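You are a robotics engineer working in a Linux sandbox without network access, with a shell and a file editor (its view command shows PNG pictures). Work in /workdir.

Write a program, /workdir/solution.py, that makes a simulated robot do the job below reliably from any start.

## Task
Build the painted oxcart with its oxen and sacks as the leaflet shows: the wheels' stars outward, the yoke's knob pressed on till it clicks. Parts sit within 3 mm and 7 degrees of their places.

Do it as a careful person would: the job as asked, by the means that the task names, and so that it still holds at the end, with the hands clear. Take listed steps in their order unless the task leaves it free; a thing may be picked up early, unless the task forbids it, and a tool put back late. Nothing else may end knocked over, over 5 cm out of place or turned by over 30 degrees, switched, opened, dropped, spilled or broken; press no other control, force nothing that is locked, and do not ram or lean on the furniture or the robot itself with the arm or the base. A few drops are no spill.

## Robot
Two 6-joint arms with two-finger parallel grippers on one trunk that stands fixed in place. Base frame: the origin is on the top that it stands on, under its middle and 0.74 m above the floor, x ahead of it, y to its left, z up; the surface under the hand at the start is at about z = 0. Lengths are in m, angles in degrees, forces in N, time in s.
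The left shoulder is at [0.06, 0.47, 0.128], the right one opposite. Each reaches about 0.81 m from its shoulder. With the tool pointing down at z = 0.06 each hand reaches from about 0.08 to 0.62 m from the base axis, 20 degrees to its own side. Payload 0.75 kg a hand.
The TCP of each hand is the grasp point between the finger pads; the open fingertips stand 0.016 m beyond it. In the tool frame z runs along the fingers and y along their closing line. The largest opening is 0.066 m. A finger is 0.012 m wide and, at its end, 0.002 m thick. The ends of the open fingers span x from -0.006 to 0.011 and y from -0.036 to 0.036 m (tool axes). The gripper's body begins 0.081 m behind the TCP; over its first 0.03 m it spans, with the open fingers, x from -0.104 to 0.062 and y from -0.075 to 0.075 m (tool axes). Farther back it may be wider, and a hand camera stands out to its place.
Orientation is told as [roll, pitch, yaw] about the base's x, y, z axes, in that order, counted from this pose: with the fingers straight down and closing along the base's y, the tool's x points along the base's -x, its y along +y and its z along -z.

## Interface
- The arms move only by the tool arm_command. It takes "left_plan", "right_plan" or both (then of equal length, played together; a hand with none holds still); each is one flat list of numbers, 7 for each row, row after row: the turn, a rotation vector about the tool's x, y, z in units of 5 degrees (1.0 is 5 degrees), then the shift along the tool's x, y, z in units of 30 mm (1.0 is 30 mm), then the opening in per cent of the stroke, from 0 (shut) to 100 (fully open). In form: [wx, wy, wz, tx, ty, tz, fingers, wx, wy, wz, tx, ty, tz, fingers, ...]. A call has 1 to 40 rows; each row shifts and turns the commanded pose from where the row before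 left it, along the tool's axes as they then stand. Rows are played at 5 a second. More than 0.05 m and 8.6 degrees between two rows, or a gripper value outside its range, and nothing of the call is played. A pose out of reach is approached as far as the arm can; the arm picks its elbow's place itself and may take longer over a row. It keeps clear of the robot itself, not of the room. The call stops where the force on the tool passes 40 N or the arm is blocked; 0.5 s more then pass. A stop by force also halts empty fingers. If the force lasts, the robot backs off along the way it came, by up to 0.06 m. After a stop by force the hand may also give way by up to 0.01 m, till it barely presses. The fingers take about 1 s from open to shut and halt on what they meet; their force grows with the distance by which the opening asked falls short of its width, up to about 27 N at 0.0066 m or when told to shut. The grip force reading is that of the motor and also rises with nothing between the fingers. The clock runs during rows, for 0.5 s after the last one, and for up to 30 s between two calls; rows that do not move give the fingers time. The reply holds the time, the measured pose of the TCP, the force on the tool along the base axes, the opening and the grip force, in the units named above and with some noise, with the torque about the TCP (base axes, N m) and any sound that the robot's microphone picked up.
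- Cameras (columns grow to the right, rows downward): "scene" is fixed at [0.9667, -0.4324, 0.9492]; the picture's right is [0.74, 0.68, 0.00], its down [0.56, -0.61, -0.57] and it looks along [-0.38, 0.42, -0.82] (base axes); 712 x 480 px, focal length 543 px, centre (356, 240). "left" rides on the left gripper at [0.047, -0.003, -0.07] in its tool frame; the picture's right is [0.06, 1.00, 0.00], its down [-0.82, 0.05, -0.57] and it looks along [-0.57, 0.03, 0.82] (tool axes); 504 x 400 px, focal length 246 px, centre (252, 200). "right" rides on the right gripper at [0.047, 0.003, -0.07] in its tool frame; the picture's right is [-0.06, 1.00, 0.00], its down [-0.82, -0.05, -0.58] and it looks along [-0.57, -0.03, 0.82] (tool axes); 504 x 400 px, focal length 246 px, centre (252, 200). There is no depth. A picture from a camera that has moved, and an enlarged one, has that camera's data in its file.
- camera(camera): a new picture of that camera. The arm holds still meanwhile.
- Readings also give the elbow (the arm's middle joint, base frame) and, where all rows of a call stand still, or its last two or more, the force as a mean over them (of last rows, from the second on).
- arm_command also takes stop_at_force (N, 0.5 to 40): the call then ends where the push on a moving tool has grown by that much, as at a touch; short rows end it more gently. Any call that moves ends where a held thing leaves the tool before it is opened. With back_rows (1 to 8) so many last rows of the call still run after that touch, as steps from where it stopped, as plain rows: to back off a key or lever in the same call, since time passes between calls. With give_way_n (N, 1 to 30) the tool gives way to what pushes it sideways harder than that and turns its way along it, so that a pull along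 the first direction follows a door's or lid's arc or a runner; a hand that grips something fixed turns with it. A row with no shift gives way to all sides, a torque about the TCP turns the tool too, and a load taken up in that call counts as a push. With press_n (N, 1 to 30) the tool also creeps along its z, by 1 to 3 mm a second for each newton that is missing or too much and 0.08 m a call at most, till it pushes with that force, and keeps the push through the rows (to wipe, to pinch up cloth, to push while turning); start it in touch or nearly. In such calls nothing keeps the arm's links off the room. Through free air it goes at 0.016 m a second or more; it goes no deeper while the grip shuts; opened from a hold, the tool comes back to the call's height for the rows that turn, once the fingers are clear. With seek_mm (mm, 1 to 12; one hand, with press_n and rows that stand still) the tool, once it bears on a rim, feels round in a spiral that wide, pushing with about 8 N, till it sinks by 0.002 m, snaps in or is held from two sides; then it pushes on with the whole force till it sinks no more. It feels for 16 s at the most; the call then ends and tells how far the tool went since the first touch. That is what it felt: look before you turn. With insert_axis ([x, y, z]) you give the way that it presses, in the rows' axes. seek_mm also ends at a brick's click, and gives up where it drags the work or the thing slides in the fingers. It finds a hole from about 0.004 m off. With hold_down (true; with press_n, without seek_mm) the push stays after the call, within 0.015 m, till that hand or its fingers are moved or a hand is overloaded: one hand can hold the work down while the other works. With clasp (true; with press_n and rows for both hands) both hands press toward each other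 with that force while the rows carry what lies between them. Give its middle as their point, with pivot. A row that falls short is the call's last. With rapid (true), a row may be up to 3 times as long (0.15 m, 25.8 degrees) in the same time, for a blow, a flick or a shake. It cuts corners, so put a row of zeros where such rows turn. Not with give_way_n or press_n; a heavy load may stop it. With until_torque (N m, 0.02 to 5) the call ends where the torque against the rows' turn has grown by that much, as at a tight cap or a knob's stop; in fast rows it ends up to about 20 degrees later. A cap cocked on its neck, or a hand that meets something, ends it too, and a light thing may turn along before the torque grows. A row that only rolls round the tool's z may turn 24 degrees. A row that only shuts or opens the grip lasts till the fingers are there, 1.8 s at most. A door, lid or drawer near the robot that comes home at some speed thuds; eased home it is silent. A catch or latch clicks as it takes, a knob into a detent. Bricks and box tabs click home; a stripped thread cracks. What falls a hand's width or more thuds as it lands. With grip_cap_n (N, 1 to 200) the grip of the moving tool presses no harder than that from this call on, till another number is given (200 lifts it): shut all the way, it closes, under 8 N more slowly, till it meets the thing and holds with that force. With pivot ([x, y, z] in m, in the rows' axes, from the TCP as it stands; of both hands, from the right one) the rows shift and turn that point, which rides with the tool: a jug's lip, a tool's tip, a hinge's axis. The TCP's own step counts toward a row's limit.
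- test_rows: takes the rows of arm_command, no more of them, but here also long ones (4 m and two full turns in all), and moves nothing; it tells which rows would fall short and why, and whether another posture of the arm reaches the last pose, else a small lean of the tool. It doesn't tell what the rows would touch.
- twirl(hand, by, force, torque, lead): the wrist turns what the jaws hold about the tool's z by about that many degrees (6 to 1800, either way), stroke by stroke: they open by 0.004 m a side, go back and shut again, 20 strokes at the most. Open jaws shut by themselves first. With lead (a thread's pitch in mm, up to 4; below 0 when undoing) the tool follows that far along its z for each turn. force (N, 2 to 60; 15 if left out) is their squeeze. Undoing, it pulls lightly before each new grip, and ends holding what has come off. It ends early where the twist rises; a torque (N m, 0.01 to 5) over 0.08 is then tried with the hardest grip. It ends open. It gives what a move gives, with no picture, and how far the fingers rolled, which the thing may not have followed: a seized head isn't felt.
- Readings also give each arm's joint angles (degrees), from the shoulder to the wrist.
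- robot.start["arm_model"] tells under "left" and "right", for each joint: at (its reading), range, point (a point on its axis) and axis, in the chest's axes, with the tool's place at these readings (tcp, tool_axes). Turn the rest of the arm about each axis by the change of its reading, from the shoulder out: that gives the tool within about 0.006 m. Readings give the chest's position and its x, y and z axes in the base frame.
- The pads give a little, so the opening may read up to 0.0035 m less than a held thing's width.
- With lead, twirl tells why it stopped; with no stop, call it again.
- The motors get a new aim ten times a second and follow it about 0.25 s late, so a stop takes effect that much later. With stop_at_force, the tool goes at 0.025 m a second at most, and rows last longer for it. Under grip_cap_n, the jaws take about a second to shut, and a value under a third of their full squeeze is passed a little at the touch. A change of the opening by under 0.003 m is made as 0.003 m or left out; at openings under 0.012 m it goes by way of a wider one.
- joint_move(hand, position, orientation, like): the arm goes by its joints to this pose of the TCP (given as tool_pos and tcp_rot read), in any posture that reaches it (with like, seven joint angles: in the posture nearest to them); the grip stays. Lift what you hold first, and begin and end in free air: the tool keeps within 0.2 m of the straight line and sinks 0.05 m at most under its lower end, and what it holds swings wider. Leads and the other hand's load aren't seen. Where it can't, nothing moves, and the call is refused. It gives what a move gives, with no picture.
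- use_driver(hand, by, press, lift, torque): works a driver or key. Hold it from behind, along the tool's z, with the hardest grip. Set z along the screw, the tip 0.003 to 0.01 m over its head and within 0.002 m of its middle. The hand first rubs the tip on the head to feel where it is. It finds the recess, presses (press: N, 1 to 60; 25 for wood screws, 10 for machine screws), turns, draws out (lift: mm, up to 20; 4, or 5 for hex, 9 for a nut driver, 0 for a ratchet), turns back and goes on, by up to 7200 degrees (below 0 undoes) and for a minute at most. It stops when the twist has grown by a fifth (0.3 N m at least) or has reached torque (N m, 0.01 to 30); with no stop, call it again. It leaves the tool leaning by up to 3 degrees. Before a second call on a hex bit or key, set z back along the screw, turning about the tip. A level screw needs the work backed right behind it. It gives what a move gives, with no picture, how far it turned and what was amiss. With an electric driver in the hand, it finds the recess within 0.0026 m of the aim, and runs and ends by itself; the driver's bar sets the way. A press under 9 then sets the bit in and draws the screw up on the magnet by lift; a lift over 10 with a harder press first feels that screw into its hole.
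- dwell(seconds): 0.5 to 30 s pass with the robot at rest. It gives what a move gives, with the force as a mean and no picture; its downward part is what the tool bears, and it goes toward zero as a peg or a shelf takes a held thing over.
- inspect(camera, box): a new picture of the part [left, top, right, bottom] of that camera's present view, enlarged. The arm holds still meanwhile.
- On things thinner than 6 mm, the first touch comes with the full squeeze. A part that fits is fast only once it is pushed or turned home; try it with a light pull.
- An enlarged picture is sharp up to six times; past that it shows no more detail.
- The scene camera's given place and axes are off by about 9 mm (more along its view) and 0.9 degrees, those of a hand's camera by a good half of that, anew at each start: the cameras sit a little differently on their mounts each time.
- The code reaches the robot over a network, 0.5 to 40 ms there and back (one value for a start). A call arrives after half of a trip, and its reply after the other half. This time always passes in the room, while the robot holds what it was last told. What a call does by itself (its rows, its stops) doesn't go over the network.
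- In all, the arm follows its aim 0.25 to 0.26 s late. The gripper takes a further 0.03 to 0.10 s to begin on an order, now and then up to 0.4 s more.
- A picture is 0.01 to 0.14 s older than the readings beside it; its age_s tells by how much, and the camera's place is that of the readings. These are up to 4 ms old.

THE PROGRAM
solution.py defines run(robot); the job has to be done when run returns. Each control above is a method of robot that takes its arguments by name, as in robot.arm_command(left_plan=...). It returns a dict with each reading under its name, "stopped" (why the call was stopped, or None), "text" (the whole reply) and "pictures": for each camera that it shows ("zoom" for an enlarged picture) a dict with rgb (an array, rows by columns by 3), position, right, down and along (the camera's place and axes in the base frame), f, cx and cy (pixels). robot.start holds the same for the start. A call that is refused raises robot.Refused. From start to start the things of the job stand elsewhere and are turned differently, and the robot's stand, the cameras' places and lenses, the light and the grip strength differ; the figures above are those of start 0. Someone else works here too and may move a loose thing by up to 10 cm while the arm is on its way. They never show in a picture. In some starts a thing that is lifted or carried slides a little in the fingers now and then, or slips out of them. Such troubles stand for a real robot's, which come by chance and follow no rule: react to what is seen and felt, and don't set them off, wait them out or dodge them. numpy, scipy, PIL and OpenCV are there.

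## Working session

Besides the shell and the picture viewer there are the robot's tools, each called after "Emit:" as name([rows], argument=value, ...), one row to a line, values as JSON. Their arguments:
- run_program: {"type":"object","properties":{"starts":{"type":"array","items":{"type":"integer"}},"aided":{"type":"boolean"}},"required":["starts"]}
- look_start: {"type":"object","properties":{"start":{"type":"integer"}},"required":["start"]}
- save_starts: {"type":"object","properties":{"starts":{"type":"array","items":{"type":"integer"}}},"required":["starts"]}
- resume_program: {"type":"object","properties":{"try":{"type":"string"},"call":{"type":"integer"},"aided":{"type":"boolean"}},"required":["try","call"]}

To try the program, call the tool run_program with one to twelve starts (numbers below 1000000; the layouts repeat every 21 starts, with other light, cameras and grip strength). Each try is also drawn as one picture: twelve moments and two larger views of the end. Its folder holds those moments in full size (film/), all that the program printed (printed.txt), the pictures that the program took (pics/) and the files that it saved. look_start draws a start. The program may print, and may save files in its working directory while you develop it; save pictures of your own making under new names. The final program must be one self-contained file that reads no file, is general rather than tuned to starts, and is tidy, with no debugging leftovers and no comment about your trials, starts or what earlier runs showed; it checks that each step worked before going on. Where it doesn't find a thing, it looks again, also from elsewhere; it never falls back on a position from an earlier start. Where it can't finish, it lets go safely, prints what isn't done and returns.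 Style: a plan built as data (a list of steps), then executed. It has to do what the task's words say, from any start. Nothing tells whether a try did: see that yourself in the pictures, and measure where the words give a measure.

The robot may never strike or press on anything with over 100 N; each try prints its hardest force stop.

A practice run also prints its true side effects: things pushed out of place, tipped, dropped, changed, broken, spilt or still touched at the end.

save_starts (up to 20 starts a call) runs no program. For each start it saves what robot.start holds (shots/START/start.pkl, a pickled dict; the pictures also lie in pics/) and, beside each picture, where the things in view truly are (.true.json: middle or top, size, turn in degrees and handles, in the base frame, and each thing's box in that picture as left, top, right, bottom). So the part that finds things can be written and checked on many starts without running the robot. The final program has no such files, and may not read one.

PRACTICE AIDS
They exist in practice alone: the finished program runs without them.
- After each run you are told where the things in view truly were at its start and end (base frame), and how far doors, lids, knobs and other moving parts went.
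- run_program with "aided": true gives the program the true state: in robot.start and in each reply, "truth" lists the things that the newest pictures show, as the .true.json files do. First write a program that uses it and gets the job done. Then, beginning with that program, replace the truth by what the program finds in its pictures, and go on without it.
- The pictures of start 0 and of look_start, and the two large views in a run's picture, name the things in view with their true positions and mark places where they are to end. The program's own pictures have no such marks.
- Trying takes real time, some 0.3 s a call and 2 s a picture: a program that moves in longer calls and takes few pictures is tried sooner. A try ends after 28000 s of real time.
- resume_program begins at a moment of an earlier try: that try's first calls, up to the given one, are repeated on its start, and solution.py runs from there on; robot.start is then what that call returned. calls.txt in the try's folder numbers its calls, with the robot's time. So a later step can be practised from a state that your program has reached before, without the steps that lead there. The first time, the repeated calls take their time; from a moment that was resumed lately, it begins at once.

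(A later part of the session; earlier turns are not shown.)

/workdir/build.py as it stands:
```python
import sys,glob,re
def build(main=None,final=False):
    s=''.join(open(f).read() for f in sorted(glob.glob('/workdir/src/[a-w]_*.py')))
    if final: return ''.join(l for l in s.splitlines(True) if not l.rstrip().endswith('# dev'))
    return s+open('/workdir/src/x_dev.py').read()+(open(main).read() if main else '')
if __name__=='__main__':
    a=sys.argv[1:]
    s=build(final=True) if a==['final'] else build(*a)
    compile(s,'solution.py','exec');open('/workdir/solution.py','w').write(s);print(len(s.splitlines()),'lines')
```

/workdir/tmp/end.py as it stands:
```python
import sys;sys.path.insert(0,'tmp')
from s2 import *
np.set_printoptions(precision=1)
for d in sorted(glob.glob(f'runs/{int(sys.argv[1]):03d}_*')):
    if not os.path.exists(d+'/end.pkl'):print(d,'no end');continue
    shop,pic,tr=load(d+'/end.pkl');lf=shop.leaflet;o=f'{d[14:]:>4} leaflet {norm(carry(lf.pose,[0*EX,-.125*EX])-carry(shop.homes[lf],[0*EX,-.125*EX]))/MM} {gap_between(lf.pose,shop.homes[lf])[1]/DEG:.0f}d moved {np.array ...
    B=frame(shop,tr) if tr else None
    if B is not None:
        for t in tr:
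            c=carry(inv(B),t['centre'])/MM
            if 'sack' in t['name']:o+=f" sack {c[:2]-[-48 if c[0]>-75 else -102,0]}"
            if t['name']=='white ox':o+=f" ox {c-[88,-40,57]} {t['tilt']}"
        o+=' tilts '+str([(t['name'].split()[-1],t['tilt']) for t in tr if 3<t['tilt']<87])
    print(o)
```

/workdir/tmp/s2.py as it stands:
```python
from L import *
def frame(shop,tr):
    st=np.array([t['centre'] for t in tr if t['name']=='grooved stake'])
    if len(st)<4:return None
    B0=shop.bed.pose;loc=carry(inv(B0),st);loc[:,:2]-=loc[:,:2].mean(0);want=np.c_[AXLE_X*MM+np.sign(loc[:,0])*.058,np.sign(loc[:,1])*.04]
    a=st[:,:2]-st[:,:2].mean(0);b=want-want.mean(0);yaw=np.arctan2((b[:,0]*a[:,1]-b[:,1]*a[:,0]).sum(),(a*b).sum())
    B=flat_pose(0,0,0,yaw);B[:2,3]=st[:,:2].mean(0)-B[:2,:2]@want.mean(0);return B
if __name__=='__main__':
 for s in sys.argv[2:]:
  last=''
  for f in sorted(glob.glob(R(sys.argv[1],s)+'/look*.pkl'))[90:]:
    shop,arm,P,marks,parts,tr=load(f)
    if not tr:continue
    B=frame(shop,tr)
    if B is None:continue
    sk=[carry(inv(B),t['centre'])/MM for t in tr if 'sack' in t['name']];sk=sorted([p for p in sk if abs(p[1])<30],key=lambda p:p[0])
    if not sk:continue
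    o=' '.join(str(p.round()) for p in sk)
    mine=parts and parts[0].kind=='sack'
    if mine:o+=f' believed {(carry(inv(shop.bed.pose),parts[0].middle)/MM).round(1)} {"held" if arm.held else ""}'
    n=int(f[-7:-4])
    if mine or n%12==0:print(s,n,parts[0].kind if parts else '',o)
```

Emit:
run_program(starts=[100,103,104,108,110,112,113,114,116,118,119,120], aided=true)

```text
start 100: the program ran to its end; ended at 1714 s after 1775 calls; force stops 0; side effects: none; picture: runs/041_start100/film.png
truly, at the start (base frame, m): oxcart bed middle [0.547, -0.018, 0.056], turned 90.0 degrees; oxcart wheel middle [0.472, -0.418, 0.061], turned -83.0 degrees; linchpin middle [0.472, -0.284, 0.025], turned -23.0 degrees; grooved stake middle [0.566, -0.34, 0.045], turned 98.0 degrees; grooved stake middle [0.558, -0.281, 0.045], turned 98.0 degrees; cart side middle [0.461, -0.346, 0.034], turned -172.0 degrees; cart gate middle [0.407, -0.252, 0.04], turned 98.0 degrees; toy coffee sack middle [0.506, -0.23, 0.044], turned 12.0 degrees; white ox middle [0.604, -0.191, 0.05], turned -99.0 degrees; oxcart wheel middle [0.479, 0.388, 0.061], turned -86.0 degrees; linchpin middle [0.496, 0.246, 0.025], turned -88.0 degrees; grooved stake middle [0.587, 0.329, 0.045], turned 92.0 degrees; grooved stake middle [0.589, 0.269, 0.045], turned 92.0 degrees; cart side middle [0.482, 0.315, 0.034], turned -178.0 degrees; cart gate middle [0.446, 0.213, 0.04], turned 92.0 degrees; toy coffee sack middle [0.544, 0.165, 0.044], turned 146.0 degrees
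truly, at the end (base frame, m): oxcart bed middle [0.428, -0.031, 0.056], turned 93.0 degrees; oxcart wheel middle [0.356, -0.098, 0.069], turned 3.0 degrees; linchpin middle [0.357, -0.114, 0.074], turned 47.0 degrees; grooved stake middle [0.413, -0.072, 0.112], turned -177.0 degrees; grooved stake middle [0.297, -0.077, 0.112], turned -179.0 degrees; cart side middle [0.356, -0.074, 0.116], turned -177.0 degrees; cart gate middle [0.411, -0.031, 0.122], turned 93.0 degrees; toy coffee sack middle [0.38, -0.032, 0.126], turned 29.0 degrees; white ox middle [0.518, -0.066, 0.057], turned 93.0 degrees; oxcart wheel middle [0.35, 0.029, 0.068], turned 3.0 degrees; linchpin middle [0.349, 0.045, 0.074], turned -145.0 degrees; grooved stake middle [0.409, 0.008, 0.112], turned 3.0 degrees; grooved stake middle [0.293, 0.003, 0.112], turned 3.0 degrees; cart side middle [0.351, 0.005, 0.116], turned -177.0 degrees; cart gate middle [0.295, -0.037, 0.122], turned 93.0 degrees; toy coffee sack middle [0.326, -0.036, 0.126], turned -146.0 degrees
The oxcart is built.

start 103: the program ran to its end; ended at 2395 s after 2418 calls; force stops 0; side effects: none; picture: runs/041_start103/film.png
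truly, at the start (base frame, m): oxcart bed middle [0.543, 0.062, 0.056], turned 84.0 degrees; oxcart wheel middle [0.461, -0.357, 0.061], turned -89.0 degrees; grooved stake middle [0.567, -0.296, 0.045], turned 89.0 degrees; grooved stake middle [0.569, -0.236, 0.045], turned 89.0 degrees; cart side middle [0.463, -0.284, 0.034], turned 179.0 degrees; cart gate middle [0.425, -0.183, 0.04], turned 89.0 degrees; toy coffee sack middle [0.583, -0.152, 0.044], turned -101.0 degrees; white ox middle [0.693, -0.129, 0.05], turned -10.0 degrees; oxcart wheel middle [0.458, 0.465, 0.061], turned -90.0 degrees; linchpin middle [0.53, 0.474, 0.025], turned 1.0 degrees; grooved stake middle [0.564, 0.403, 0.045], turned 91.0 degrees; grooved stake middle [0.565, 0.343, 0.045], turned 91.0 degrees; cart side middle [0.459, 0.391, 0.034], turned -179.0 degrees; cart gate middle [0.42, 0.291, 0.04], turned 91.0 degrees; toy coffee sack middle [0.65, 0.486, 0.044], turned 96.0 degrees; black ox middle [0.65, 0.275, 0.05], turned -70.0 degrees
truly, at the end (base frame, m): oxcart bed middle [0.431, -0.016, 0.056], turned 92.0 degrees; oxcart wheel middle [0.358, -0.082, 0.068], turned -178.0 degrees; grooved stake middle [0.415, -0.056, 0.112], turned -178.0 degrees; grooved stake middle [0.3, -0.061, 0.112], turned -178.0 degrees; cart side middle [0.358, -0.058, 0.116], turned -178.0 degrees; cart gate middle [0.299, -0.02, 0.122], turned 92.0 degrees; toy coffee sack middle [0.328, -0.02, 0.126], turned -93.0 degrees; white ox middle [0.519, -0.052, 0.057], turned 92.0 degrees; oxcart wheel middle [0.353, 0.047, 0.068], turned 2.0 degrees; linchpin middle [0.353, 0.061, 0.074], turned -77.0 degrees; grooved stake middle [0.412, 0.024, 0.112], turned 2.0 degrees; grooved stake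 middle [0.297, 0.019, 0.112], turned 2.0 degrees; cart side middle [0.355, 0.022, 0.116], turned -178.0 degrees; cart gate middle [0.413, -0.016, 0.122], turned 92.0 degrees; toy coffee sack middle [0.383, -0.017, 0.126], turned 36.0 degrees; black ox middle [0.516, 0.028, 0.057], turned 92.0 degrees
The oxcart is built.

start 104: the program ran to its end; ended at 2075 s after 1991 calls; force stops 0; side effects: none; picture: runs/041_start104/film.png
truly, at the start (base frame, m): oxcart bed middle [0.538, 0.01, 0.056], turned 92.0 degrees; oxcart wheel middle [0.465, -0.408, 0.061], turned -90.0 degrees; linchpin middle [0.377, -0.336, 0.015], turned 85.0 degrees; grooved stake middle [0.57, -0.345, 0.045], turned 90.0 degrees; grooved stake middle [0.57, -0.285, 0.045], turned 90.0 degrees; cart side middle [0.465, -0.335, 0.034], turned -180.0 degrees; cart gate middle [0.425, -0.235, 0.04], turned 90.0 degrees; toy coffee sack middle [0.53, -0.232, 0.044], turned -172.0 degrees; white ox middle [0.663, -0.213, 0.05], turned -49.0 degrees; oxcart wheel middle [0.474, 0.399, 0.061], turned -88.0 degrees; linchpin middle [0.523, 0.176, 0.025], turned 20.0 degrees; grooved stake middle [0.581, 0.34, 0.045], turned 92.0 degrees; grooved stake middle [0.583, 0.28, 0.045], turned 92.0 degrees; cart side middle [0.477, 0.326, 0.034], turned -178.0 degrees; cart gate middle [0.44, 0.225, 0.04], turned 92.0 degrees; toy coffee sack middle [0.498, 0.243, 0.044], turned 41.0 degrees
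truly, at the end (base frame, m): oxcart bed middle [0.461, -0.065, 0.056], turned 86.0 degrees; oxcart wheel middle [0.382, -0.123, 0.068], turned 176.0 degrees; linchpin middle [0.381, -0.139, 0.074], turned 111.0 degrees; grooved stake middle [0.442, -0.103, 0.112], turned 176.0 degrees; grooved stake middle [0.326, -0.096, 0.112], turned 176.0 degrees; cart side middle [0.385, -0.099, 0.116], turned -4.0 degrees; cart gate middle [0.329, -0.055, 0.122], turned 86.0 degrees; toy coffee sack middle [0.359, -0.057, 0.126], turned -162.0 degrees; white ox middle [0.546, -0.11, 0.057], turned 86.0 degrees; oxcart wheel middle [0.39, 0.006, 0.068], turned -4.0 degrees; grooved stake middle [0.331, -0.016, 0.112], turned -4.0 degrees; grooved stake middle [0.447, -0.023, 0.112], turned -4.0 degrees; cart side middle [0.39, -0.019, 0.116], turned 176.0 degrees; cart gate middle [0.445, -0.063, 0.122], turned 86.0 degrees; toy coffee sack middle [0.414, -0.061, 0.126], turned 8.0 degrees; black ox middle [0.551, -0.03, 0.057], turned 86.0 degrees
The oxcart is built.

start 108: the program ran to its end; ended at 2223 s after 2181 calls; force stops 0; side effects: none; picture: runs/041_start108/film.png
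truly, at the start (base frame, m): oxcart bed middle [0.505, -0.018, 0.056], turned 91.0 degrees; oxcart wheel middle [0.415, -0.409, 0.061], turned -91.0 degrees; linchpin middle [0.339, -0.376, 0.015], turned 36.0 degrees; grooved stake middle [0.52, -0.345, 0.045], turned 90.0 degrees; grooved stake middle [0.52, -0.285, 0.045], turned 90.0 degrees; cart side middle [0.415, -0.335, 0.034], turned -180.0 degrees; cart gate middle [0.375, -0.235, 0.04], turned 90.0 degrees; toy coffee sack middle [0.469, -0.178, 0.044], turned 6.0 degrees; white ox middle [0.569, -0.188, 0.05], turned -130.0 degrees; oxcart wheel middle [0.434, 0.414, 0.061], turned -92.0 degrees; linchpin middle [0.451, 0.23, 0.025], turned -104.0 degrees; grooved stake middle [0.535, 0.345, 0.045], turned 87.0 degrees; grooved stake middle [0.532, 0.285, 0.045], turned 87.0 degrees; cart side middle [0.43, 0.341, 0.034], turned 177.0 degrees; cart gate middle [0.384, 0.243, 0.04], turned 87.0 degrees; toy coffee sack middle [0.612, 0.288, 0.044], turned -93.0 degrees
truly, at the end (base frame, m): oxcart bed middle [0.423, 0.016, 0.056], turned 94.0 degrees; oxcart wheel middle [0.352, -0.052, 0.068], turned -176.0 degrees; linchpin middle [0.353, -0.068, 0.074], turned 128.0 degrees; grooved stake middle [0.292, -0.032, 0.112], turned -177.0 degrees; grooved stake middle [0.408, -0.025, 0.112], turned 94.0 degrees; cart side middle [0.351, -0.029, 0.116], turned -176.0 degrees; cart gate middle [0.291, 0.007, 0.122], turned 94.0 degrees; toy coffee sack middle [0.321, 0.009, 0.126], turned 7.0 degrees; white ox middle [0.513, -0.019, 0.057], turned 93.0 degrees; oxcart wheel middle [0.344, 0.075, 0.069], turned -176.0 degrees; linchpin middle [0.343, 0.091, 0.074], turned -159.0 degrees; grooved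 stake middle [0.403, 0.055, 0.112], turned 4.0 degrees; grooved stake middle [0.287, 0.047, 0.112], turned 5.0 degrees; cart side middle [0.346, 0.051, 0.116], turned -176.0 degrees; cart gate middle [0.406, 0.015, 0.122], turned 94.0 degrees; toy coffee sack middle [0.375, 0.011, 0.126], turned -139.0 degrees
The oxcart is built.

start 110: the program ran to its end; ended at 2309 s after 2127 calls; force stops 0; side effects: none; picture: runs/041_start110/film.png
truly, at the start (base frame, m): oxcart bed middle [0.478, 0.02, 0.056], turned -96.0 degrees; oxcart wheel middle [0.351, -0.388, 0.061], turned -101.0 degrees; linchpin middle [0.436, -0.377, 0.025], turned 76.0 degrees; grooved stake middle [0.464, -0.341, 0.045], turned 81.0 degrees; grooved stake middle [0.474, -0.282, 0.045], turned 81.0 degrees; cart side middle [0.362, -0.315, 0.034], turned 171.0 degrees; cart gate middle [0.338, -0.21, 0.04], turned 81.0 degrees; toy coffee sack middle [0.425, -0.209, 0.044], turned 131.0 degrees; white ox middle [0.529, -0.181, 0.05], turned -158.0 degrees; oxcart wheel middle [0.415, 0.409, 0.061], turned -90.0 degrees; linchpin middle [0.602, 0.414, 0.025], turned 118.0 degrees; grooved stake middle [0.52, 0.345, 0.045], turned 90.0 degrees; grooved stake middle [0.52, 0.285, 0.045], turned 90.0 degrees; cart side middle [0.415, 0.335, 0.034], turned -180.0 degrees; cart gate middle [0.375, 0.235, 0.04], turned 90.0 degrees; toy coffee sack middle [0.499, 0.185, 0.044], turned 67.0 degrees
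truly, at the end (base frame, m): oxcart bed middle [0.446, 0.001, 0.056], turned -96.0 degrees; oxcart wheel middle [0.513, -0.07, 0.069], turned 173.0 degrees; grooved stake middle [0.573, -0.053, 0.112], turned -6.0 degrees; grooved stake middle [0.458, -0.041, 0.112], turned 174.0 degrees; cart side middle [0.515, -0.046, 0.116], turned 174.0 degrees; cart gate middle [0.577, -0.014, 0.122], turned 84.0 degrees; toy coffee sack middle [0.548, -0.009, 0.126], turned 39.0 degrees; white ox middle [0.362, 0.049, 0.057], turned -96.0 degrees; oxcart wheel middle [0.527, 0.056, 0.069], turned -6.0 degrees; linchpin middle [0.529, 0.072, 0.074], turned 28.0 degrees; grooved stake middle [0.466, 0.039, 0.112], turned -6.0 degrees; grooved stake middle [0.582, 0.027, 0.112], turned 84.0 degrees; cart side middle [0.523, 0.032, 0.116], turned 174.0 degrees; cart gate middle [0.462, -0.002, 0.122], turned 84.0 degrees; toy coffee sack middle [0.492, -0.004, 0.126], turned 14.0 degrees; black ox middle [0.354, -0.029, 0.057], turned -96.0 degrees
The oxcart is built.

start 112: the program ran to its end; ended at 1695 s after 1763 calls; force stops 0; side effects: none; picture: runs/041_start112/film.png
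truly, at the start (base frame, m): oxcart bed middle [0.489, 0.018, 0.056], turned 88.0 degrees; oxcart wheel middle [0.411, -0.419, 0.061], turned -87.0 degrees; linchpin middle [0.543, -0.338, 0.025], turned 61.0 degrees; grooved stake middle [0.512, -0.349, 0.045], turned 93.0 degrees; grooved stake middle [0.509, -0.29, 0.045], turned 93.0 degrees; cart side middle [0.407, -0.345, 0.034], turned -177.0 degrees; cart gate middle [0.361, -0.248, 0.04], turned 93.0 degrees; toy coffee sack middle [0.427, -0.207, 0.044], turned -43.0 degrees; white ox middle [0.609, -0.178, 0.05], turned -166.0 degrees; oxcart wheel middle [0.407, 0.387, 0.061], turned -85.0 degrees; linchpin middle [0.612, 0.387, 0.025], turned -145.0 degrees; grooved stake middle [0.519, 0.337, 0.045], turned 97.0 degrees; grooved stake middle [0.526, 0.278, 0.045], turned 97.0 degrees; cart side middle [0.416, 0.314, 0.034], turned -173.0 degrees; cart gate middle [0.389, 0.21, 0.04], turned 97.0 degrees; toy coffee sack middle [0.626, 0.292, 0.044], turned 18.0 degrees
truly, at the end (base frame, m): oxcart bed middle [0.418, -0.012, 0.056], turned 88.0 degrees; oxcart wheel middle [0.34, -0.072, 0.069], turned -2.0 degrees; linchpin middle [0.34, -0.088, 0.074], turned 130.0 degrees; grooved stake middle [0.399, -0.051, 0.112], turned 177.0 degrees; grooved stake middle [0.283, -0.046, 0.112], turned 176.0 degrees; cart side middle [0.342, -0.049, 0.116], turned 178.0 degrees; cart gate middle [0.401, -0.01, 0.122], turned 88.0 degrees; toy coffee sack middle [0.37, -0.009, 0.126], turned 7.0 degrees; white ox middle [0.504, -0.055, 0.057], turned 88.0 degrees; oxcart wheel middle [0.345, 0.055, 0.069], turned -2.0 degrees; linchpin middle [0.346, 0.071, 0.074], turned 139.0 degrees; grooved stake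 middle [0.402, 0.029, 0.112], turned -2.0 degrees; grooved stake middle [0.286, 0.034, 0.112], turned -2.0 degrees; cart side middle [0.345, 0.032, 0.116], turned 178.0 degrees; cart gate middle [0.285, -0.006, 0.122], turned 88.0 degrees; toy coffee sack middle [0.316, -0.008, 0.126], turned -32.0 degrees
The oxcart is built.

start 113: the program ran to its end; ended at 4834 s after 4495 calls; force stops 0; side effects: none; picture: runs/041_start113/film.png
truly, at the start (base frame, m): oxcart bed middle [0.435, 0.067, 0.056], turned -91.0 degrees; oxcart wheel middle [0.369, -0.356, 0.061], turned -93.0 degrees; linchpin middle [0.456, -0.323, 0.025], turned 123.0 degrees; grooved stake middle [0.473, -0.292, 0.045], turned 90.0 degrees; grooved stake middle [0.473, -0.232, 0.045], turned 90.0 degrees; cart side middle [0.368, -0.283, 0.034], turned -180.0 degrees; cart gate middle [0.327, -0.183, 0.04], turned 90.0 degrees; toy coffee sack middle [0.408, -0.21, 0.044], turned 103.0 degrees; white ox middle [0.504, -0.117, 0.05], turned 31.0 degrees; oxcart wheel middle [0.364, 0.459, 0.061], turned -87.0 degrees; linchpin middle [0.415, 0.495, 0.015], turned -20.0 degrees; grooved stake middle [0.47, 0.397, 0.045], turned 91.0 degrees; grooved stake middle [0.471, 0.337, 0.045], turned 91.0 degrees; cart side middle [0.365, 0.385, 0.034], turned -179.0 degrees; cart gate middle [0.327, 0.285, 0.04], turned 91.0 degrees; toy coffee sack middle [0.419, 0.215, 0.044], turned -59.0 degrees
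truly, at the end (base frame, m): oxcart bed middle [0.446, 0.042, 0.056], turned -74.0 degrees; oxcart wheel middle [0.535, 0.001, 0.069], turned -165.0 degrees; linchpin middle [0.54, -0.015, 0.074], turned 72.0 degrees; grooved stake middle [0.585, 0.038, 0.112], turned 106.0 degrees; grooved stake middle [0.473, 0.007, 0.112], turned 106.0 degrees; cart side middle [0.528, 0.022, 0.116], turned 15.0 degrees; cart gate middle [0.462, 0.045, 0.122], turned 106.0 degrees; toy coffee sack middle [0.49, 0.052, 0.126], turned -71.0 degrees; white ox middle [0.33, 0.15, 0.033], turned 95.0 degrees; oxcart wheel middle [0.501, 0.123, 0.069], turned 16.0 degrees; grooved stake middle [0.451, 0.084, 0.112], turned 16.0 degrees; grooved stake middle [0.563, 0.116, 0.112], turned 16.0 degrees; cart side middle [0.507, 0.099, 0.116], turned 16.0 degrees; cart gate middle [0.574, 0.076, 0.122], turned -74.0 degrees; toy coffee sack middle [0.541, 0.066, 0.126], turned -14.0 degrees; black ox middle [0.541, 0.263, 0.05], turned 91.0 degrees
le "solution.py", line 2453, in keep_at
    if DEV["tr"]: self.troubled = True; DEV["troubles"] = DEV.get("troubles", 0) + 1; assert DEV["troubles"] < 18; continue  # dev
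                                                                                             ^^^^^^^^^^^^^^^^^^^^
AssertionError

start 114: the program ran to its end; ended at 1927 s after 1895 calls; force stops 0; side effects: none; picture: runs/041_start114/film.png
truly, at the start (base frame, m): oxcart bed middle [0.532, -0.032, 0.056], turned 88.0 degrees; oxcart wheel middle [0.437, -0.399, 0.061], turned -95.0 degrees; linchpin middle [0.385, -0.358, 0.025], turned 88.0 degrees; grooved stake middle [0.547, -0.344, 0.045], turned 85.0 degrees; grooved stake middle [0.552, -0.284, 0.045], turned 85.0 degrees; cart side middle [0.443, -0.326, 0.034], turned 175.0 degrees; cart gate middle [0.411, -0.223, 0.04], turned 85.0 degrees; toy coffee sack middle [0.474, -0.246, 0.044], turned 118.0 degrees; white ox middle [0.655, -0.268, 0.05], turned -17.0 degrees; oxcart wheel middle [0.465, 0.409, 0.061], turned -88.0 degrees; linchpin middle [0.636, 0.408, 0.025], turned 84.0 degrees; grooved stake middle [0.57, 0.345, 0.045], turned 90.0 degrees; grooved stake middle [0.57, 0.285, 0.045], turned 90.0 degrees; cart side middle [0.465, 0.335, 0.034], turned 180.0 degrees; cart gate middle [0.425, 0.235, 0.04], turned 90.0 degrees; toy coffee sack middle [0.499, 0.209, 0.044], turned 128.0 degrees
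truly, at the end (base frame, m): oxcart bed middle [0.472, -0.042, 0.056], turned 92.0 degrees; oxcart wheel middle [0.399, -0.107, 0.068], turned -178.0 degrees; linchpin middle [0.4, -0.123, 0.074], turned 179.0 degrees; grooved stake middle [0.456, -0.082, 0.112], turned 92.0 degrees; grooved stake middle [0.34, -0.085, 0.112], turned -178.0 degrees; cart side middle [0.398, -0.083, 0.116], turned -179.0 degrees; cart gate middle [0.454, -0.042, 0.122], turned 92.0 degrees; toy coffee sack middle [0.424, -0.042, 0.126], turned 129.0 degrees; white ox middle [0.56, -0.078, 0.057], turned 92.0 degrees; oxcart wheel middle [0.395, 0.021, 0.068], turned 2.0 degrees; linchpin middle [0.395, 0.036, 0.074], turned 5.0 degrees; grooved stake middle [0.338, -0.005, 0.112], turned 2.0 degrees; grooved stake middle [0.454, -0.002, 0.112], turned 2.0 degrees; cart side middle [0.396, -0.003, 0.116], turned 1.0 degrees; cart gate middle [0.34, -0.044, 0.122], turned 92.0 degrees; toy coffee sack middle [0.37, -0.043, 0.126], turned 83.0 degrees
The oxcart is built.

start 116: the program ran to its end; ended at 2411 s after 2254 calls; force stops 0; side effects: none; picture: runs/041_start116/film.png
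truly, at the start (base frame, m): oxcart bed middle [0.553, 0.109, 0.056], turned 92.0 degrees; oxcart wheel middle [0.465, -0.309, 0.061], turned -90.0 degrees; linchpin middle [0.386, -0.221, 0.015], turned 179.0 degrees; grooved stake middle [0.57, -0.245, 0.045], turned 90.0 degrees; grooved stake middle [0.57, -0.185, 0.045], turned 90.0 degrees; cart side middle [0.465, -0.235, 0.034], turned -180.0 degrees; cart gate middle [0.425, -0.135, 0.04], turned 90.0 degrees; toy coffee sack middle [0.566, -0.07, 0.044], turned 127.0 degrees; white ox middle [0.689, -0.103, 0.05], turned 178.0 degrees; oxcart wheel middle [0.473, 0.488, 0.061], turned -86.0 degrees; linchpin middle [0.468, 0.317, 0.025], turned -99.0 degrees; grooved stake middle [0.581, 0.43, 0.045], turned 93.0 degrees; grooved stake middle [0.584, 0.37, 0.045], turned 93.0 degrees; cart side middle [0.477, 0.415, 0.034], turned -177.0 degrees; cart gate middle [0.442, 0.313, 0.04], turned 93.0 degrees; toy coffee sack middle [0.494, 0.25, 0.044], turned -89.0 degrees
truly, at the end (base frame, m): oxcart bed middle [0.472, 0.004, 0.056], turned 83.0 degrees; oxcart wheel middle [0.39, -0.051, 0.068], turned 173.0 degrees; linchpin middle [0.388, -0.067, 0.074], turned -142.0 degrees; grooved stake middle [0.335, -0.021, 0.112], turned 173.0 degrees; grooved stake middle [0.451, -0.034, 0.112], turned 173.0 degrees; cart side middle [0.394, -0.027, 0.116], turned 173.0 degrees; cart gate middle [0.341, 0.02, 0.122], turned 83.0 degrees; toy coffee sack middle [0.371, 0.016, 0.126], turned 110.0 degrees; white ox middle [0.554, -0.046, 0.057], turned 84.0 degrees; oxcart wheel middle [0.405, 0.078, 0.068], turned 173.0 degrees; linchpin middle [0.406, 0.092, 0.074], turned 3.0 degrees; grooved stake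 middle [0.46, 0.046, 0.112], turned 83.0 degrees; grooved stake middle [0.345, 0.059, 0.112], turned -7.0 degrees; cart side middle [0.403, 0.053, 0.116], turned 173.0 degrees; cart gate middle [0.455, 0.006, 0.122], turned 83.0 degrees; toy coffee sack middle [0.425, 0.011, 0.126], turned -100.0 degrees
The oxcart is built.

start 118: the program ran to its end; ended at 2269 s after 2189 calls; force stops 0; side effects: none; picture: runs/041_start118/film.png
truly, at the start (base frame, m): oxcart bed middle [0.525, 0.039, 0.056], turned -108.0 degrees; oxcart wheel middle [0.465, -0.359, 0.061], turned -91.0 degrees; linchpin middle [0.617, -0.285, 0.025], turned -136.0 degrees; grooved stake middle [0.57, -0.295, 0.045], turned 90.0 degrees; grooved stake middle [0.57, -0.235, 0.045], turned 90.0 degrees; cart side middle [0.465, -0.285, 0.034], turned -180.0 degrees; cart gate middle [0.425, -0.185, 0.04], turned 90.0 degrees; toy coffee sack middle [0.484, -0.217, 0.044], turned -137.0 degrees; white ox middle [0.662, -0.189, 0.05], turned -87.0 degrees; oxcart wheel middle [0.465, 0.459, 0.061], turned -92.0 degrees; grooved stake middle [0.57, 0.395, 0.045], turned 90.0 degrees; grooved stake middle [0.57, 0.335, 0.045], turned 90.0 degrees; cart side middle [0.465, 0.385, 0.034], turned 180.0 degrees; cart gate middle [0.425, 0.285, 0.04], turned 90.0 degrees; toy coffee sack middle [0.64, 0.44, 0.044], turned -69.0 degrees; black ox middle [0.701, 0.28, 0.05], turned -161.0 degrees
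truly, at the end (base frame, m): oxcart bed middle [0.468, 0.036, 0.056], turned -110.0 degrees; oxcart wheel middle [0.517, -0.049, 0.068], turned 160.0 degrees; linchpin middle [0.512, -0.064, 0.074], turned -72.0 degrees; grooved stake middle [0.471, -0.007, 0.112], turned 160.0 degrees; grooved stake middle [0.58, -0.046, 0.112], turned 71.0 degrees; cart side middle [0.526, -0.026, 0.116], turned 160.0 degrees; cart gate middle [0.594, -0.009, 0.122], turned 70.0 degrees; toy coffee sack middle [0.565, 0.004, 0.126], turned -10.0 degrees; white ox middle [0.399, 0.104, 0.057], turned -110.0 degrees; oxcart wheel middle [0.56, 0.072, 0.068], turned -19.0 degrees; linchpin middle [0.566, 0.086, 0.074], turned 15.0 degrees; grooved stake middle [0.607, 0.029, 0.112], turned 160.0 degrees; grooved stake middle [0.498, 0.068, 0.112], turned 72.0 degrees; cart side middle [0.553, 0.048, 0.116], turned 160.0 degrees; cart gate middle [0.484, 0.031, 0.122], turned -110.0 degrees; toy coffee sack middle [0.513, 0.021, 0.126], turned -148.0 degrees
The oxcart is built.

start 119: the program ran to its end; ended at 1913 s after 1893 calls; force stops 0; side effects: none; picture: runs/041_start119/film.png
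truly, at the start (base frame, m): oxcart bed middle [0.471, -0.019, 0.056], turned -79.0 degrees; oxcart wheel middle [0.402, -0.409, 0.061], turned -93.0 degrees; linchpin middle [0.558, -0.393, 0.025], turned -52.0 degrees; grooved stake middle [0.508, -0.347, 0.045], turned 89.0 degrees; grooved stake middle [0.508, -0.287, 0.045], turned 89.0 degrees; cart side middle [0.403, -0.335, 0.034], turned 179.0 degrees; cart gate middle [0.364, -0.235, 0.04], turned 89.0 degrees; toy coffee sack middle [0.439, -0.231, 0.044], turned 89.0 degrees; white ox middle [0.55, -0.198, 0.05], turned -82.0 degrees; oxcart wheel middle [0.412, 0.414, 0.061], turned -88.0 degrees; linchpin middle [0.402, 0.259, 0.025], turned -109.0 degrees; grooved stake middle [0.518, 0.352, 0.045], turned 91.0 degrees; grooved stake middle [0.518, 0.292, 0.045], turned 91.0 degrees; cart side middle [0.413, 0.341, 0.034], turned -179.0 degrees; cart gate middle [0.374, 0.24, 0.04], turned 91.0 degrees; toy coffee sack middle [0.478, 0.243, 0.044], turned 84.0 degrees
truly, at the end (base frame, m): oxcart bed middle [0.417, -0.034, 0.056], turned -101.0 degrees; oxcart wheel middle [0.479, -0.11, 0.068], turned 169.0 degrees; grooved stake middle [0.427, -0.076, 0.112], turned 79.0 degrees; grooved stake middle [0.54, -0.098, 0.112], turned -11.0 degrees; cart side middle [0.483, -0.087, 0.116], turned -11.0 degrees; cart gate middle [0.547, -0.06, 0.122], turned 79.0 degrees; toy coffee sack middle [0.517, -0.055, 0.126], turned -17.0 degrees; white ox middle [0.339, 0.022, 0.057], turned -101.0 degrees; oxcart wheel middle [0.503, 0.015, 0.068], turned -11.0 degrees; linchpin middle [0.506, 0.03, 0.074], turned -67.0 degrees; grooved stake middle [0.555, -0.02, 0.112], turned 79.0 degrees; grooved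 stake middle [0.441, 0.002, 0.112], turned 79.0 degrees; cart side middle [0.498, -0.009, 0.116], turned -11.0 degrees; cart gate middle [0.434, -0.038, 0.122], turned 79.0 degrees; toy coffee sack middle [0.464, -0.045, 0.126], turned -46.0 degrees; black ox middle [0.323, -0.056, 0.057], turned -101.0 degrees
The oxcart is built.

start 120: the program ran to its end; ended at 2043 s after 2048 calls; force stops 0; side effects: none; picture: runs/041_start120/film.png
truly, at the start (base frame, m): oxcart bed middle [0.494, 0.006, 0.056], turned 83.0 degrees; oxcart wheel middle [0.389, -0.397, 0.061], turned -98.0 degrees; linchpin middle [0.479, -0.306, 0.025], turned -92.0 degrees; grooved stake middle [0.502, -0.348, 0.045], turned 83.0 degrees; grooved stake middle [0.509, -0.288, 0.045], turned 83.0 degrees; cart side middle [0.399, -0.324, 0.034], turned 173.0 degrees; cart gate middle [0.372, -0.22, 0.04], turned 83.0 degrees; toy coffee sack middle [0.465, -0.213, 0.044], turned 92.0 degrees; white ox middle [0.628, -0.19, 0.05], turned 39.0 degrees; oxcart wheel middle [0.443, 0.398, 0.061], turned -90.0 degrees; linchpin middle [0.474, 0.437, 0.015], turned 43.0 degrees; grooved stake middle [0.548, 0.334, 0.045], turned 90.0 degrees; grooved stake middle [0.548, 0.274, 0.045], turned 90.0 degrees; cart side middle [0.443, 0.324, 0.034], turned 180.0 degrees; cart gate middle [0.403, 0.224, 0.04], turned 90.0 degrees; toy coffee sack middle [0.575, 0.21, 0.044], turned -14.0 degrees
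truly, at the end (base frame, m): oxcart bed middle [0.424, -0.005, 0.056], turned 87.0 degrees; oxcart wheel middle [0.346, -0.065, 0.069], turned 177.0 degrees; linchpin middle [0.344, -0.081, 0.074], turned 8.0 degrees; grooved stake middle [0.289, -0.038, 0.112], turned 177.0 degrees; grooved stake middle [0.405, -0.044, 0.112], turned 177.0 degrees; cart side middle [0.347, -0.04, 0.116], turned 177.0 degrees; cart gate middle [0.292, 0.003, 0.122], turned 87.0 degrees; toy coffee sack middle [0.322, -0.001, 0.126], turned 50.0 degrees; white ox middle [0.509, -0.049, 0.057], turned 87.0 degrees; oxcart wheel middle [0.352, 0.063, 0.068], turned 177.0 degrees; linchpin middle [0.354, 0.078, 0.074], turned -42.0 degrees; grooved stake middle [0.409, 0.036, 0.112], turned -3.0 degrees; grooved stake middle [0.293, 0.042, 0.112], turned -3.0 degrees; cart side middle [0.35, 0.039, 0.116], turned 177.0 degrees; cart gate middle [0.406, -0.003, 0.122], turned 87.0 degrees; toy coffee sack middle [0.376, -0.001, 0.126], turned -62.0 degrees
The oxcart is built.
```

```bash
cd /workdir; cut -c1-250 tmp/o1.txt; ./T 41 113 | cut -c1-330; ./py tmp/end.py 41
```

```text
4  l(-7,-50) l(-25,0) b(-75,4) b(4,-50) blaL1+0> l(1,50) lf27 81
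5  l(-33,-0) b(-75,7) b(-12,1) b(2,40)gat5@40,2,177 b(1,-40)whi8@40,5,-178 b(-3,25)bla8@41,2,-172 blaL1+1> lf33 285
6  l(-33,2) b(-90,-1) blaL2+0> knoL1+0> lf33 148
7  l(-33,1) l(1,-40) b(-75,2) b(3,-33) blaL1+0> yokR4+3 l(-5,40) lf32 132
8  l(-12,-89) l(-25,-0) l(-2,-25) b(-33,1) whiR1+0> b(-1,-60)whi8@40,7,179 blaL2+2> yokR6+1 l(18,88) lf38 191
9  l(-6,-60) l(-33,-1) b(-50,3) b(-59,12) b(-3,-25)sid8@47,4,-6 b(-2,-75)whi9@48,3,-1 whiR2+0> b(2,75)bla10@48,-5,-1 blaL5+3 b(-2,-90)yok15@48,3,-1 yokR4+4 knoL5+0> knoL4+6 l(-6,60) lf30 279
== 041_start113 <pleaflet> <pleaflet> <pbed> <pleaflet>
431 L42 PUT left linchpin R 5.26: 2.4 => 4d -0.7 0.6 1.4
662 L63 PUT front right stake L 0.25: 0.1 => 0d 0.2 -0.1 -0.1 <pbed>
1264 L117 PUT front sack R 2.1: -0.7 -0.7 => 0d -0.3 2.6 -0.2
1405 L133 PUT rear sack L 0.97: 0.6 => 0d 1.0 -0.2 0.2 <pbed>
1503 L141 PUT white ox R 1.68: 0.2 <1536 L145 ! lost white ox> <1536 L145 TROUBLE the white ox isn't where it should be> <1546 L146 ! lost white ox> <1710 L156 TROUBLE no white ox is to be seen> <1720 L157 ! lost white ox> <1884 L167 TROUBLE no white ox is to be seen> <1894 L168 ! lost white ox> <2058 L178 TROUBLE no white ox is
 100 leaflet [38.8 38.6] 7d moved [119.8   0.2   0.2] sack [0.1 1.3] ox [0.4 1.1 0. ] 0 sack [-0.  -0.3] tilts [('linchpin', 4), ('linchpin', 5)]
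 103 leaflet [40.8 40.3] 8d moved [176.1   0.4   1.6] sack [-1.  -0.3] ox [-1.5 -0.2  0. ] 0 sack [0.  0.4] tilts [('linchpin', 4), ('linchpin', 5)]
 104 leaflet [39.4 39.4] 2d moved [106.8   0.2   1.8] sack [-0.6  0.8] ox [-0.7 -0.7  0. ] 0 sack [0.5 0.2] tilts [('linchpin', 4), ('linchpin', 4)]
 108 leaflet [29.7 29.4] 3d moved [88.9  0.7  0.7] sack [ 0.4 -0.6] ox [ 0.2 -0.8  0. ] 0 sack [ 0.4 -2. ] tilts []
 110 leaflet [32.9 26.4] 7d moved [37.   4.1  1.4] sack [-1.3 -1. ] ox [-0.3  0.7 -0. ] 0 sack [ 0.9 -0.1] tilts [('linchpin', 5), ('linchpin', 5)]
 112 leaflet [36.9 37. ] 3d moved [77.8  0.3  0.3] sack [0.5 0.6] ox [0.3 0.2 0. ] 0 sack [ 0.5 -0.6] tilts [('linchpin', 4), ('linchpin', 4)]
 113 leaflet [103.9 114.5] 5d moved [27.5  0.6  1. ] sack [2.5 1.3] ox [ -6.2 -96.5 -24. ] 172 sack [3.6 1.7] tilts [('linchpin', 5)]
 114 leaflet [49.7 49.6] 2d moved [61.2  0.3  1.2] sack [0.  0.8] ox [-0.9  1.3  0. ] 0 sack [0.  1.2] tilts [('linchpin', 4), ('linchpin', 4)]
 116 leaflet [31.7 30.9] 2d moved [133.8   0.4  33.6] sack [0.  0.4] ox [-1.1 -0.3  0. ] 0 sack [0.2 1.6] tilts [('linchpin', 4), ('linchpin', 4)]
 118 leaflet [35.2 39.1] 3d moved [56.8  1.3  0.8] sack [ 0.2 -2.2] ox [ 0.2 -0.3  0. ] 0 sack [ 0.8 -0.6] tilts [('linchpin', 4), ('linchpin', 5)]
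 119 leaflet [27.9 26. ] 4d moved [55.7  0.9  1.9] sack [-0.1  1.9] ox [-0.8 -0.2 -0. ] 0 sack [-0.2  2.1] tilts [('linchpin', 5)]
 120 leaflet [33.7 33.7] 0d moved [71.1  0.3  0.1] sack [ 0.  -1.4] ox [-0.8  0.2  0. ] 0 sack [-0.   1.4] tilts [('linchpin', 5), ('linchpin', 4)]
```

```bash
cd /workdir; ./G 41 113 1495 1725 | cut -c1-220 | head -90; cat tmp/vp.py tmp/vz.py
```

```text
[1496 1496] grasp miss [2.68 0.07 1.42] width 27.3 27.0
[1497 1498] lift [ 0.69 -0.24 5.57] []
[1498 1498] lift [-0.48 -0.12 12.45] []
[1499 1500] lift [ 0.51 0.13 23.47] []
[1500 1501] lift [-0.8 -0.15 35.15] []
[1503 1501] catch up [ 159. 142. 119. -31. 118. -71. 21. -113. -75. -117. -74. -78. 8. 115. 119. 116.]
[1503 1501] look141 right dtool [-0.21 -0.04 -0.1 -0.13 -0.21 -0.09] share 0.8 0.84 white ox 0.85/0.86
[1503 1501] in hand [-0.76 -0.2 0.8 3.48 1.02 2.92]
[1503 1501] STEP PUT white ox R 1.68 z [ 0.7 0.06 -0.72] x [-0.67 -0.31 -0.68]
[1508 1517] look142 right dtool [ 0. -0.33 -0.37 -0.01 0.5 0.11] share 0.57 0.89 white ox 0.85/0.73
[1510 1522] feed 24.19 [ 1.52 0.26 -0. ] [ 0.21 -0.13 -0.1 ]
[1511 1524] feed 12.27 [ 0.32 -0.5 -0. ] [-0.05 0.17 0.18]
[1514 1524] look143 right dtool [-0.01 -0.02 0.06 -0.04 0.22 -0. ] share 0.55 0.89 white ox 0.80/0.74
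[1515 1526] feed 8.92 [ 0.23 -1.13 -0. ] [-0.29 0.08 -0.11]
[1516 1527] feed 5.72 [ 0.29 -1.45 -0. ] [-0.56 0.12 -0.03]
[1517 1528] feed 3.48 [ 0.91 0.33 -0. ] [ 0.01 -0.15 0.07]
[1518 1529] feed 1.71 [ 0.25 -0.01 -0. ] [-0.03 -0.05 0.26]
[1519 1530] slide 3.71 [ 0.71 -1.27 -0. ] [ 0.05 -0.31 -0.34] [ -3.9 -14. -0.9]
[1520 1531] slide 3.95 [ 2.28 -2.6 -0. ] [-0.54 -0.12 -0.29] [ -3.8 -18.4 -0.7]
[1521 1532] slide 2.39 [ 3.43 -2.09 -0. ] [-0.19 -0.08 -0.17] [ 1.4 -1.5 2.4]
[1522 1533] feed 2.17 [ 3.51 -1.97 -0. ] [-0.08 -0.14 -0.28]
[1523 1534] feed 1.34 [ 3.38 -1.32 -0. ] [ 0.03 -0.03 -0.17]
[1524 1535] feed 1.24 [ 3.26 -1.32 -0. ] [ 0.04 -0.02 -0.24]
[1525 1536] feed 0.45 [ 3.37 -1.33 -0. ] [ 0.03 -0.03 -0.26]
[1528 1536] look144 right dtool [-0. 0.08 0.11 0.04 0.29 -0.23] share 0.57 0.88 white ox 0.76/0.77
[1528 1536] try 0 0.18 [ 3.27 -1.07 -0. ] [ 0.04 -0.04 -0.14] in hand [ 0.18 0.01 -0.24 0.55 -0.18 -0.66] [ 1. -1. 0.]
[1536 1544] catch up [ 10. -63. -115. -122. -135. -157. -160. -169. -181. -163. -169. -181. -123. -111. -110. -159.]
[1536 1544] look145 right dtool [ 0.21 -0.42 -0.3 -0.24 -0.16 -0.42] share 0.52 0.86 white ox 0.00/0.05
[1536 1544] ! lost white ox
[1536 1544] TROUBLE the white ox isn't where it should be
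[1544 1562] look146 left dtool [-0.04 0.12 -0. -0.52 0.2 0.55] share 0.8 0.87
[1546 1562] confirmed white ox [-107.75 0. -101.7 0. -116.05 0.03]
[1546 1562] ! lost white ox
[1553 1570] spot white ox scene 0.09
[1556 1577] look147 left dtool [-0.1 -0.18 -0.01 -0.63 0.05 -0.36] share 0.82 0.86
[1567 1577] spot white ox left 0.12
[1571 1590] look148 right dtool [ 0.26 -0.12 -0.15 -0.76 -0.62 -0.41] share 0.89 0.82
[1582 1590] spot white ox right 0.08
[1586 1604] look149 left dtool [-0.08 -0. -0.14 -0.38 1.04 0.27] share 0.8 0.86
[1597 1604] spot white ox left 0.22
[1601 1623] look150 right dtool [-0.26 -0.05 0.16 -0.08 1.27 0.16] share 0.69 0.8
[1612 1623] spot white ox right 0.07
[1616 1640] look151 left dtool [-0.11 0.05 -0.08 -0.17 -0.1 0.4 ] share 0.84 0.85
[1627 1640] spot white ox left 0.06
[1631 1656] look152 right dtool [ 0.23 0.1 -0.21 -0.03 -0.09 -0.45] share 0.96 0.81
[1642 1656] spot white ox right 0.08
[1646 1670] look153 left dtool [-0.06 -0.11 -0.1 0.1 -0.53 -0.6 ] share 0.88 0.85
[1657 1670] spot white ox left 0.06
[1661 1685] look154 right dtool [-0.03 0.02 -0.07 -0.15 -0.43 0.4 ] share 0.75 0.8
[1672 1685] spot white ox right 0.06
[1676 1701] look155 left dtool [-0.09 0.13 -0.17 -0.2 0.69 0.21] share 0.86 0.86
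[1687 1701] spot white ox left 0.05
[1691 1720] look156 right dtool [ 0.05 0.08 0.15 -0.12 0.26 0.21] share 0.66 0.81
[1702 1720] spot white ox right 0.09
[1710 1720] TROUBLE no white ox is to be seen
[1718 1741] look157 left dtool [-0.02 0.08 0.03 -0.03 -0.15 0.52] share 0.81 0.88
[1720 1741] confirmed white ox [-106.2 0. -101.15 0. -105.9 0.04]
[1720 1741] ! lost white ox
from L import *
run=R(sys.argv[1],sys.argv[2]);o=[]
for c in sys.argv[3:]:
    p=picfile(run,int(c));im=(255*(np.asarray(p['rgb'])/255.)**.7).astype(np.uint8);im=cv2.resize(im,(int(im.shape[1]*300/im.shape[0]),300),interpolation=cv2.INTER_AREA);cv2.putText(im,c,(3,16),0,.6,(255,255,0),2);o.append(im)
cv2.imwrite('tmp/m1.png',np.hstack(o)[:,:,::-1])
from L import *
run=R(sys.argv[1],sys.argv[2]);o=[]
for k in sys.argv[3:]:
    shop,arm,P,marks,parts,tr=load(f'{run}/look{int(k):03d}.pkl');col=[]
    for p in (P[2],P[3] if len(P)>3 else P[1]):
        im=overlay(p,shop.things+arm.fingers,shop.in_sight(),g=.65)
        c=np.clip(p.project(parts[0].middle)[0],120,p.size-120).astype(int);col.append(im[c[1]-120:c[1]+120,c[0]-100:c[0]+100])
    im=np.vstack(col).copy();cv2.putText(im,k,(3,16),0,.6,(255,255,0),2);o.append(im)
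cv2.imwrite('tmp/m1.png',np.hstack(o)[:,:,::-1])
```

View /workdir/runs/041_start113/film.png

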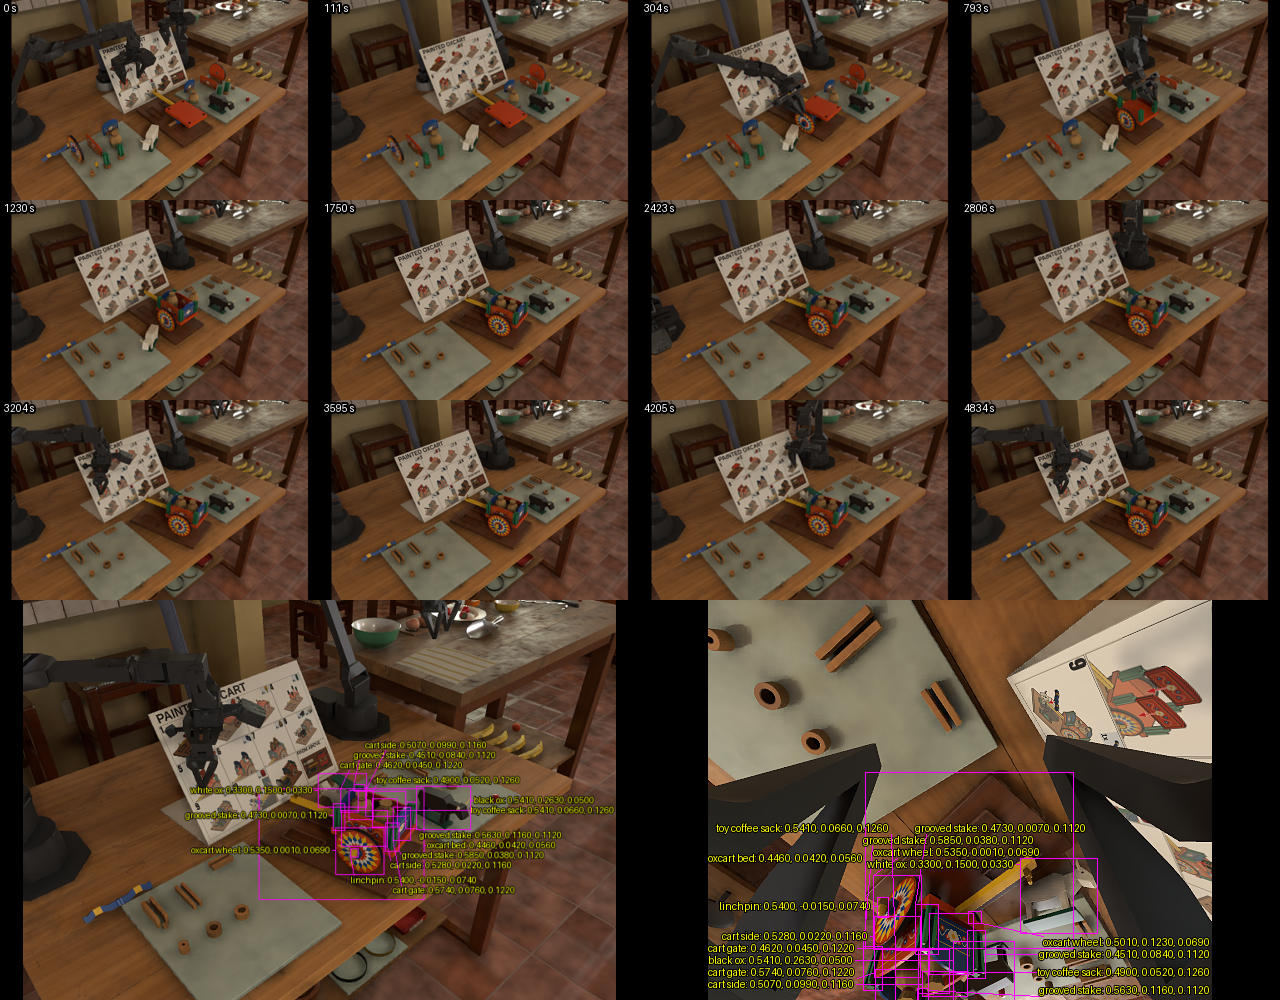

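```bash
cd /workdir; grep -E "^15(2[2-9]|3[0-4]) " runs/041_start113/trace.txt | cut -c1-200; ./py tmp/vp.py 41 113 1527 1535 1543 1585; cat L.py | head -40
```

```text
1522 right [360.56  69.76  94.78] [ 74.42  45.7  -33.96 -46.13  66.51  72.21] w 0.027 32.9 F [2.1, 1.9, 3.8] b [-0.05  0.6  -1.08  0.13  0.49 -0.29]  
1523 right [360.55  70.28  93.97] [ 74.39  45.74 -33.93 -46.02  66.29  72.2 ] w 0.027 32.9 F [1.2, -1.3, 4.4] b [-0.05  0.6  -1.08  0.13  0.49 -0.29]  
1524 right [360.46  70.26  93.87] [ 74.4   45.77 -33.97 -46.02  66.35  72.26] w 0.027 33.0 F [4.6, 4.8, 2.3] b [-0.05  0.6  -1.08  0.13  0.49 -0.29]  
1525 right [360.55  70.26  93.09] [ 74.39  45.83 -33.93 -46.06  66.29  72.34] w 0.027 33.0 F [0.6, -8.6, 2.0] b [-0.05  0.6  -1.08  0.13  0.49 -0.29]  
1529 right [360.77  69.95  93.96] [ 74.37  45.82 -34.16 -45.95  66.66  71.89] w 0.027 33.2 F [-3.4, -13.7, -4.0] b [-0.05  0.6  -1.08  0.13  0.49 -0.29]  
1530 right [360.97  69.84  94.15] [ 74.36  45.85 -34.24 -45.96  66.75  71.83] w 0.036 0.0 F [-0.9, -3.3, -0.7] b [-0.05  0.6  -1.08  0.13  0.49 -0.29]  
1531 right [356.73  68.5  100.55] [ 74.76  45.45 -34.85 -45.48  68.37  70.75] w 0.0363 0.2 F [0.1, -2.7, -7.0] b [-0.05  0.6  -1.08  0.13  0.49 -0.29]  
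1532 right [353.97  68.35 116.35] [ 75.04  44.13 -35.39 -45.18  69.42  69.75] w 0.036 0.1 F [2.1, 6.1, -4.2] b [-0.03  0.72 -1.21  0.22  0.75 -0.51]  
1533 right [344.23  67.86 134.34] [ 76.06  42.49 -35.73 -44.99  71.28  69.27] w 0.036 0.0 F [0.9, 0.3, -6.9] b [-0.1   0.72 -1.32  0.29  0.85 -0.82]  
import os;os.environ['OMP_NUM_THREADS']=os.environ['OPENBLAS_NUM_THREADS']='1'
import sys;sys.path.insert(0,'/workdir')
from dev import save,sheet,glob,json,loadpic
from build import build
open('/workdir/tmp/_all.py','w').write(build());exec(compile(build(),'/workdir/tmp/_all.py','exec'))
def R(n,s):return glob.glob(f'/workdir/runs/{int(n):03d}_*start{s}')[0]
def lookpic(run,k,which=(0,1,2,3),h=400):
    shop,arm,P,marks,parts,tr=load(f'{run}/look{int(k):03d}.pkl')
    o=[overlay(P[i],shop.things+arm.fingers,shop.in_sight()) for i in which if i<len(P)]
    return [i[40:440,104:608] if i.shape[0]==480 else i for i in o]
def wire(p,bodies,g=.55):
    im=(255*(p.rgb/255.)**g).astype(np.uint8)
    for b in bodies:
        for e in b.shape.edges:
            u=p.project(carry(b.pose,e[:6].reshape(2,3)))[0].round().astype(int);cv2.line(im,tuple(u[0].tolist()),tuple(u[1].tolist()),(0,255,255),1)
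    return im
class Fake:
    def __init__(s,n):s.start=pickle.load(open(f'/workdir/shots/{n}/start.pkl','rb'))
    def camera(s,camera):return s.start
    def inspect(s,camera,box):
        p=dict(s.start['pictures'][camera]);h,w=p['rgb'].shape[:2];k=w/(box[2]-box[0])
        p.update(rgb=cv2.warpAffine(np.asarray(p['rgb']),np.array([[k,0,(.5-box[0])*k-.5],[0,k,(.5-box[1])*k-.5]]),(w,h),flags=cv2.INTER_CUBIC),f=p['f']*k,cx=(p['cx']-box[0])*k,cy=(p['cy']-box[1])*k)
        q=shrunk(Picture(p,None),1.5/k);p.update(rgb=q.rgb,f=q.f,cx=q.centre[0]+.5,cy=q.centre[1]+.5);return {'pictures':{'zoom':p}}
def picfile(run,call):
    n=[int(l.split()[0]) for l in open(run+'/calls.txt') if l.split()[-1] in('camera','inspect')]
    fs=sorted([f for f in glob.glob(run+'/pics/*.png') if '/000_' not in f],key=lambda f:int(f.split('/')[-1].split('_')[0]))
    assert len(n)==len(fs),(len(n),len(fs));return loadpic(fs[n.index(call)])
def votes(P,b,bodies,k=2,box=None,g=.6):
    im=cv2.resize((255*(P.rgb/255.)**g).astype(np.uint8),None,fx=k,fy=k,interpolation=cv2.INTER_CUBIC)
    s=outline(P,b,bodies)
    if s is not None and len(s[0])>2:
        off,sure=find_edges(P,*s,1.5*MM);u,d=P.project(s[0]);noise=np.hypot(.5,.15*MM*P.f/d)
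        for p,o,su,n in zip(((u+.5)*k-.5).round().astype(int),off,sure,noise):
            cv2.circle(im,tuple(p.tolist()),1,(0,255,0) if su>.1 and abs(o)<3*n else (255,0,255) if su>.1 else (0,0,255),-1)
    if box:
        c=np.clip(P.project(b.middle)[0]*k,box,np.array(im.shape[1::-1])-box).astype(int);im=im[c[1]-box:c[1]+box,c[0]-box:c[0]+box]
    return im
```

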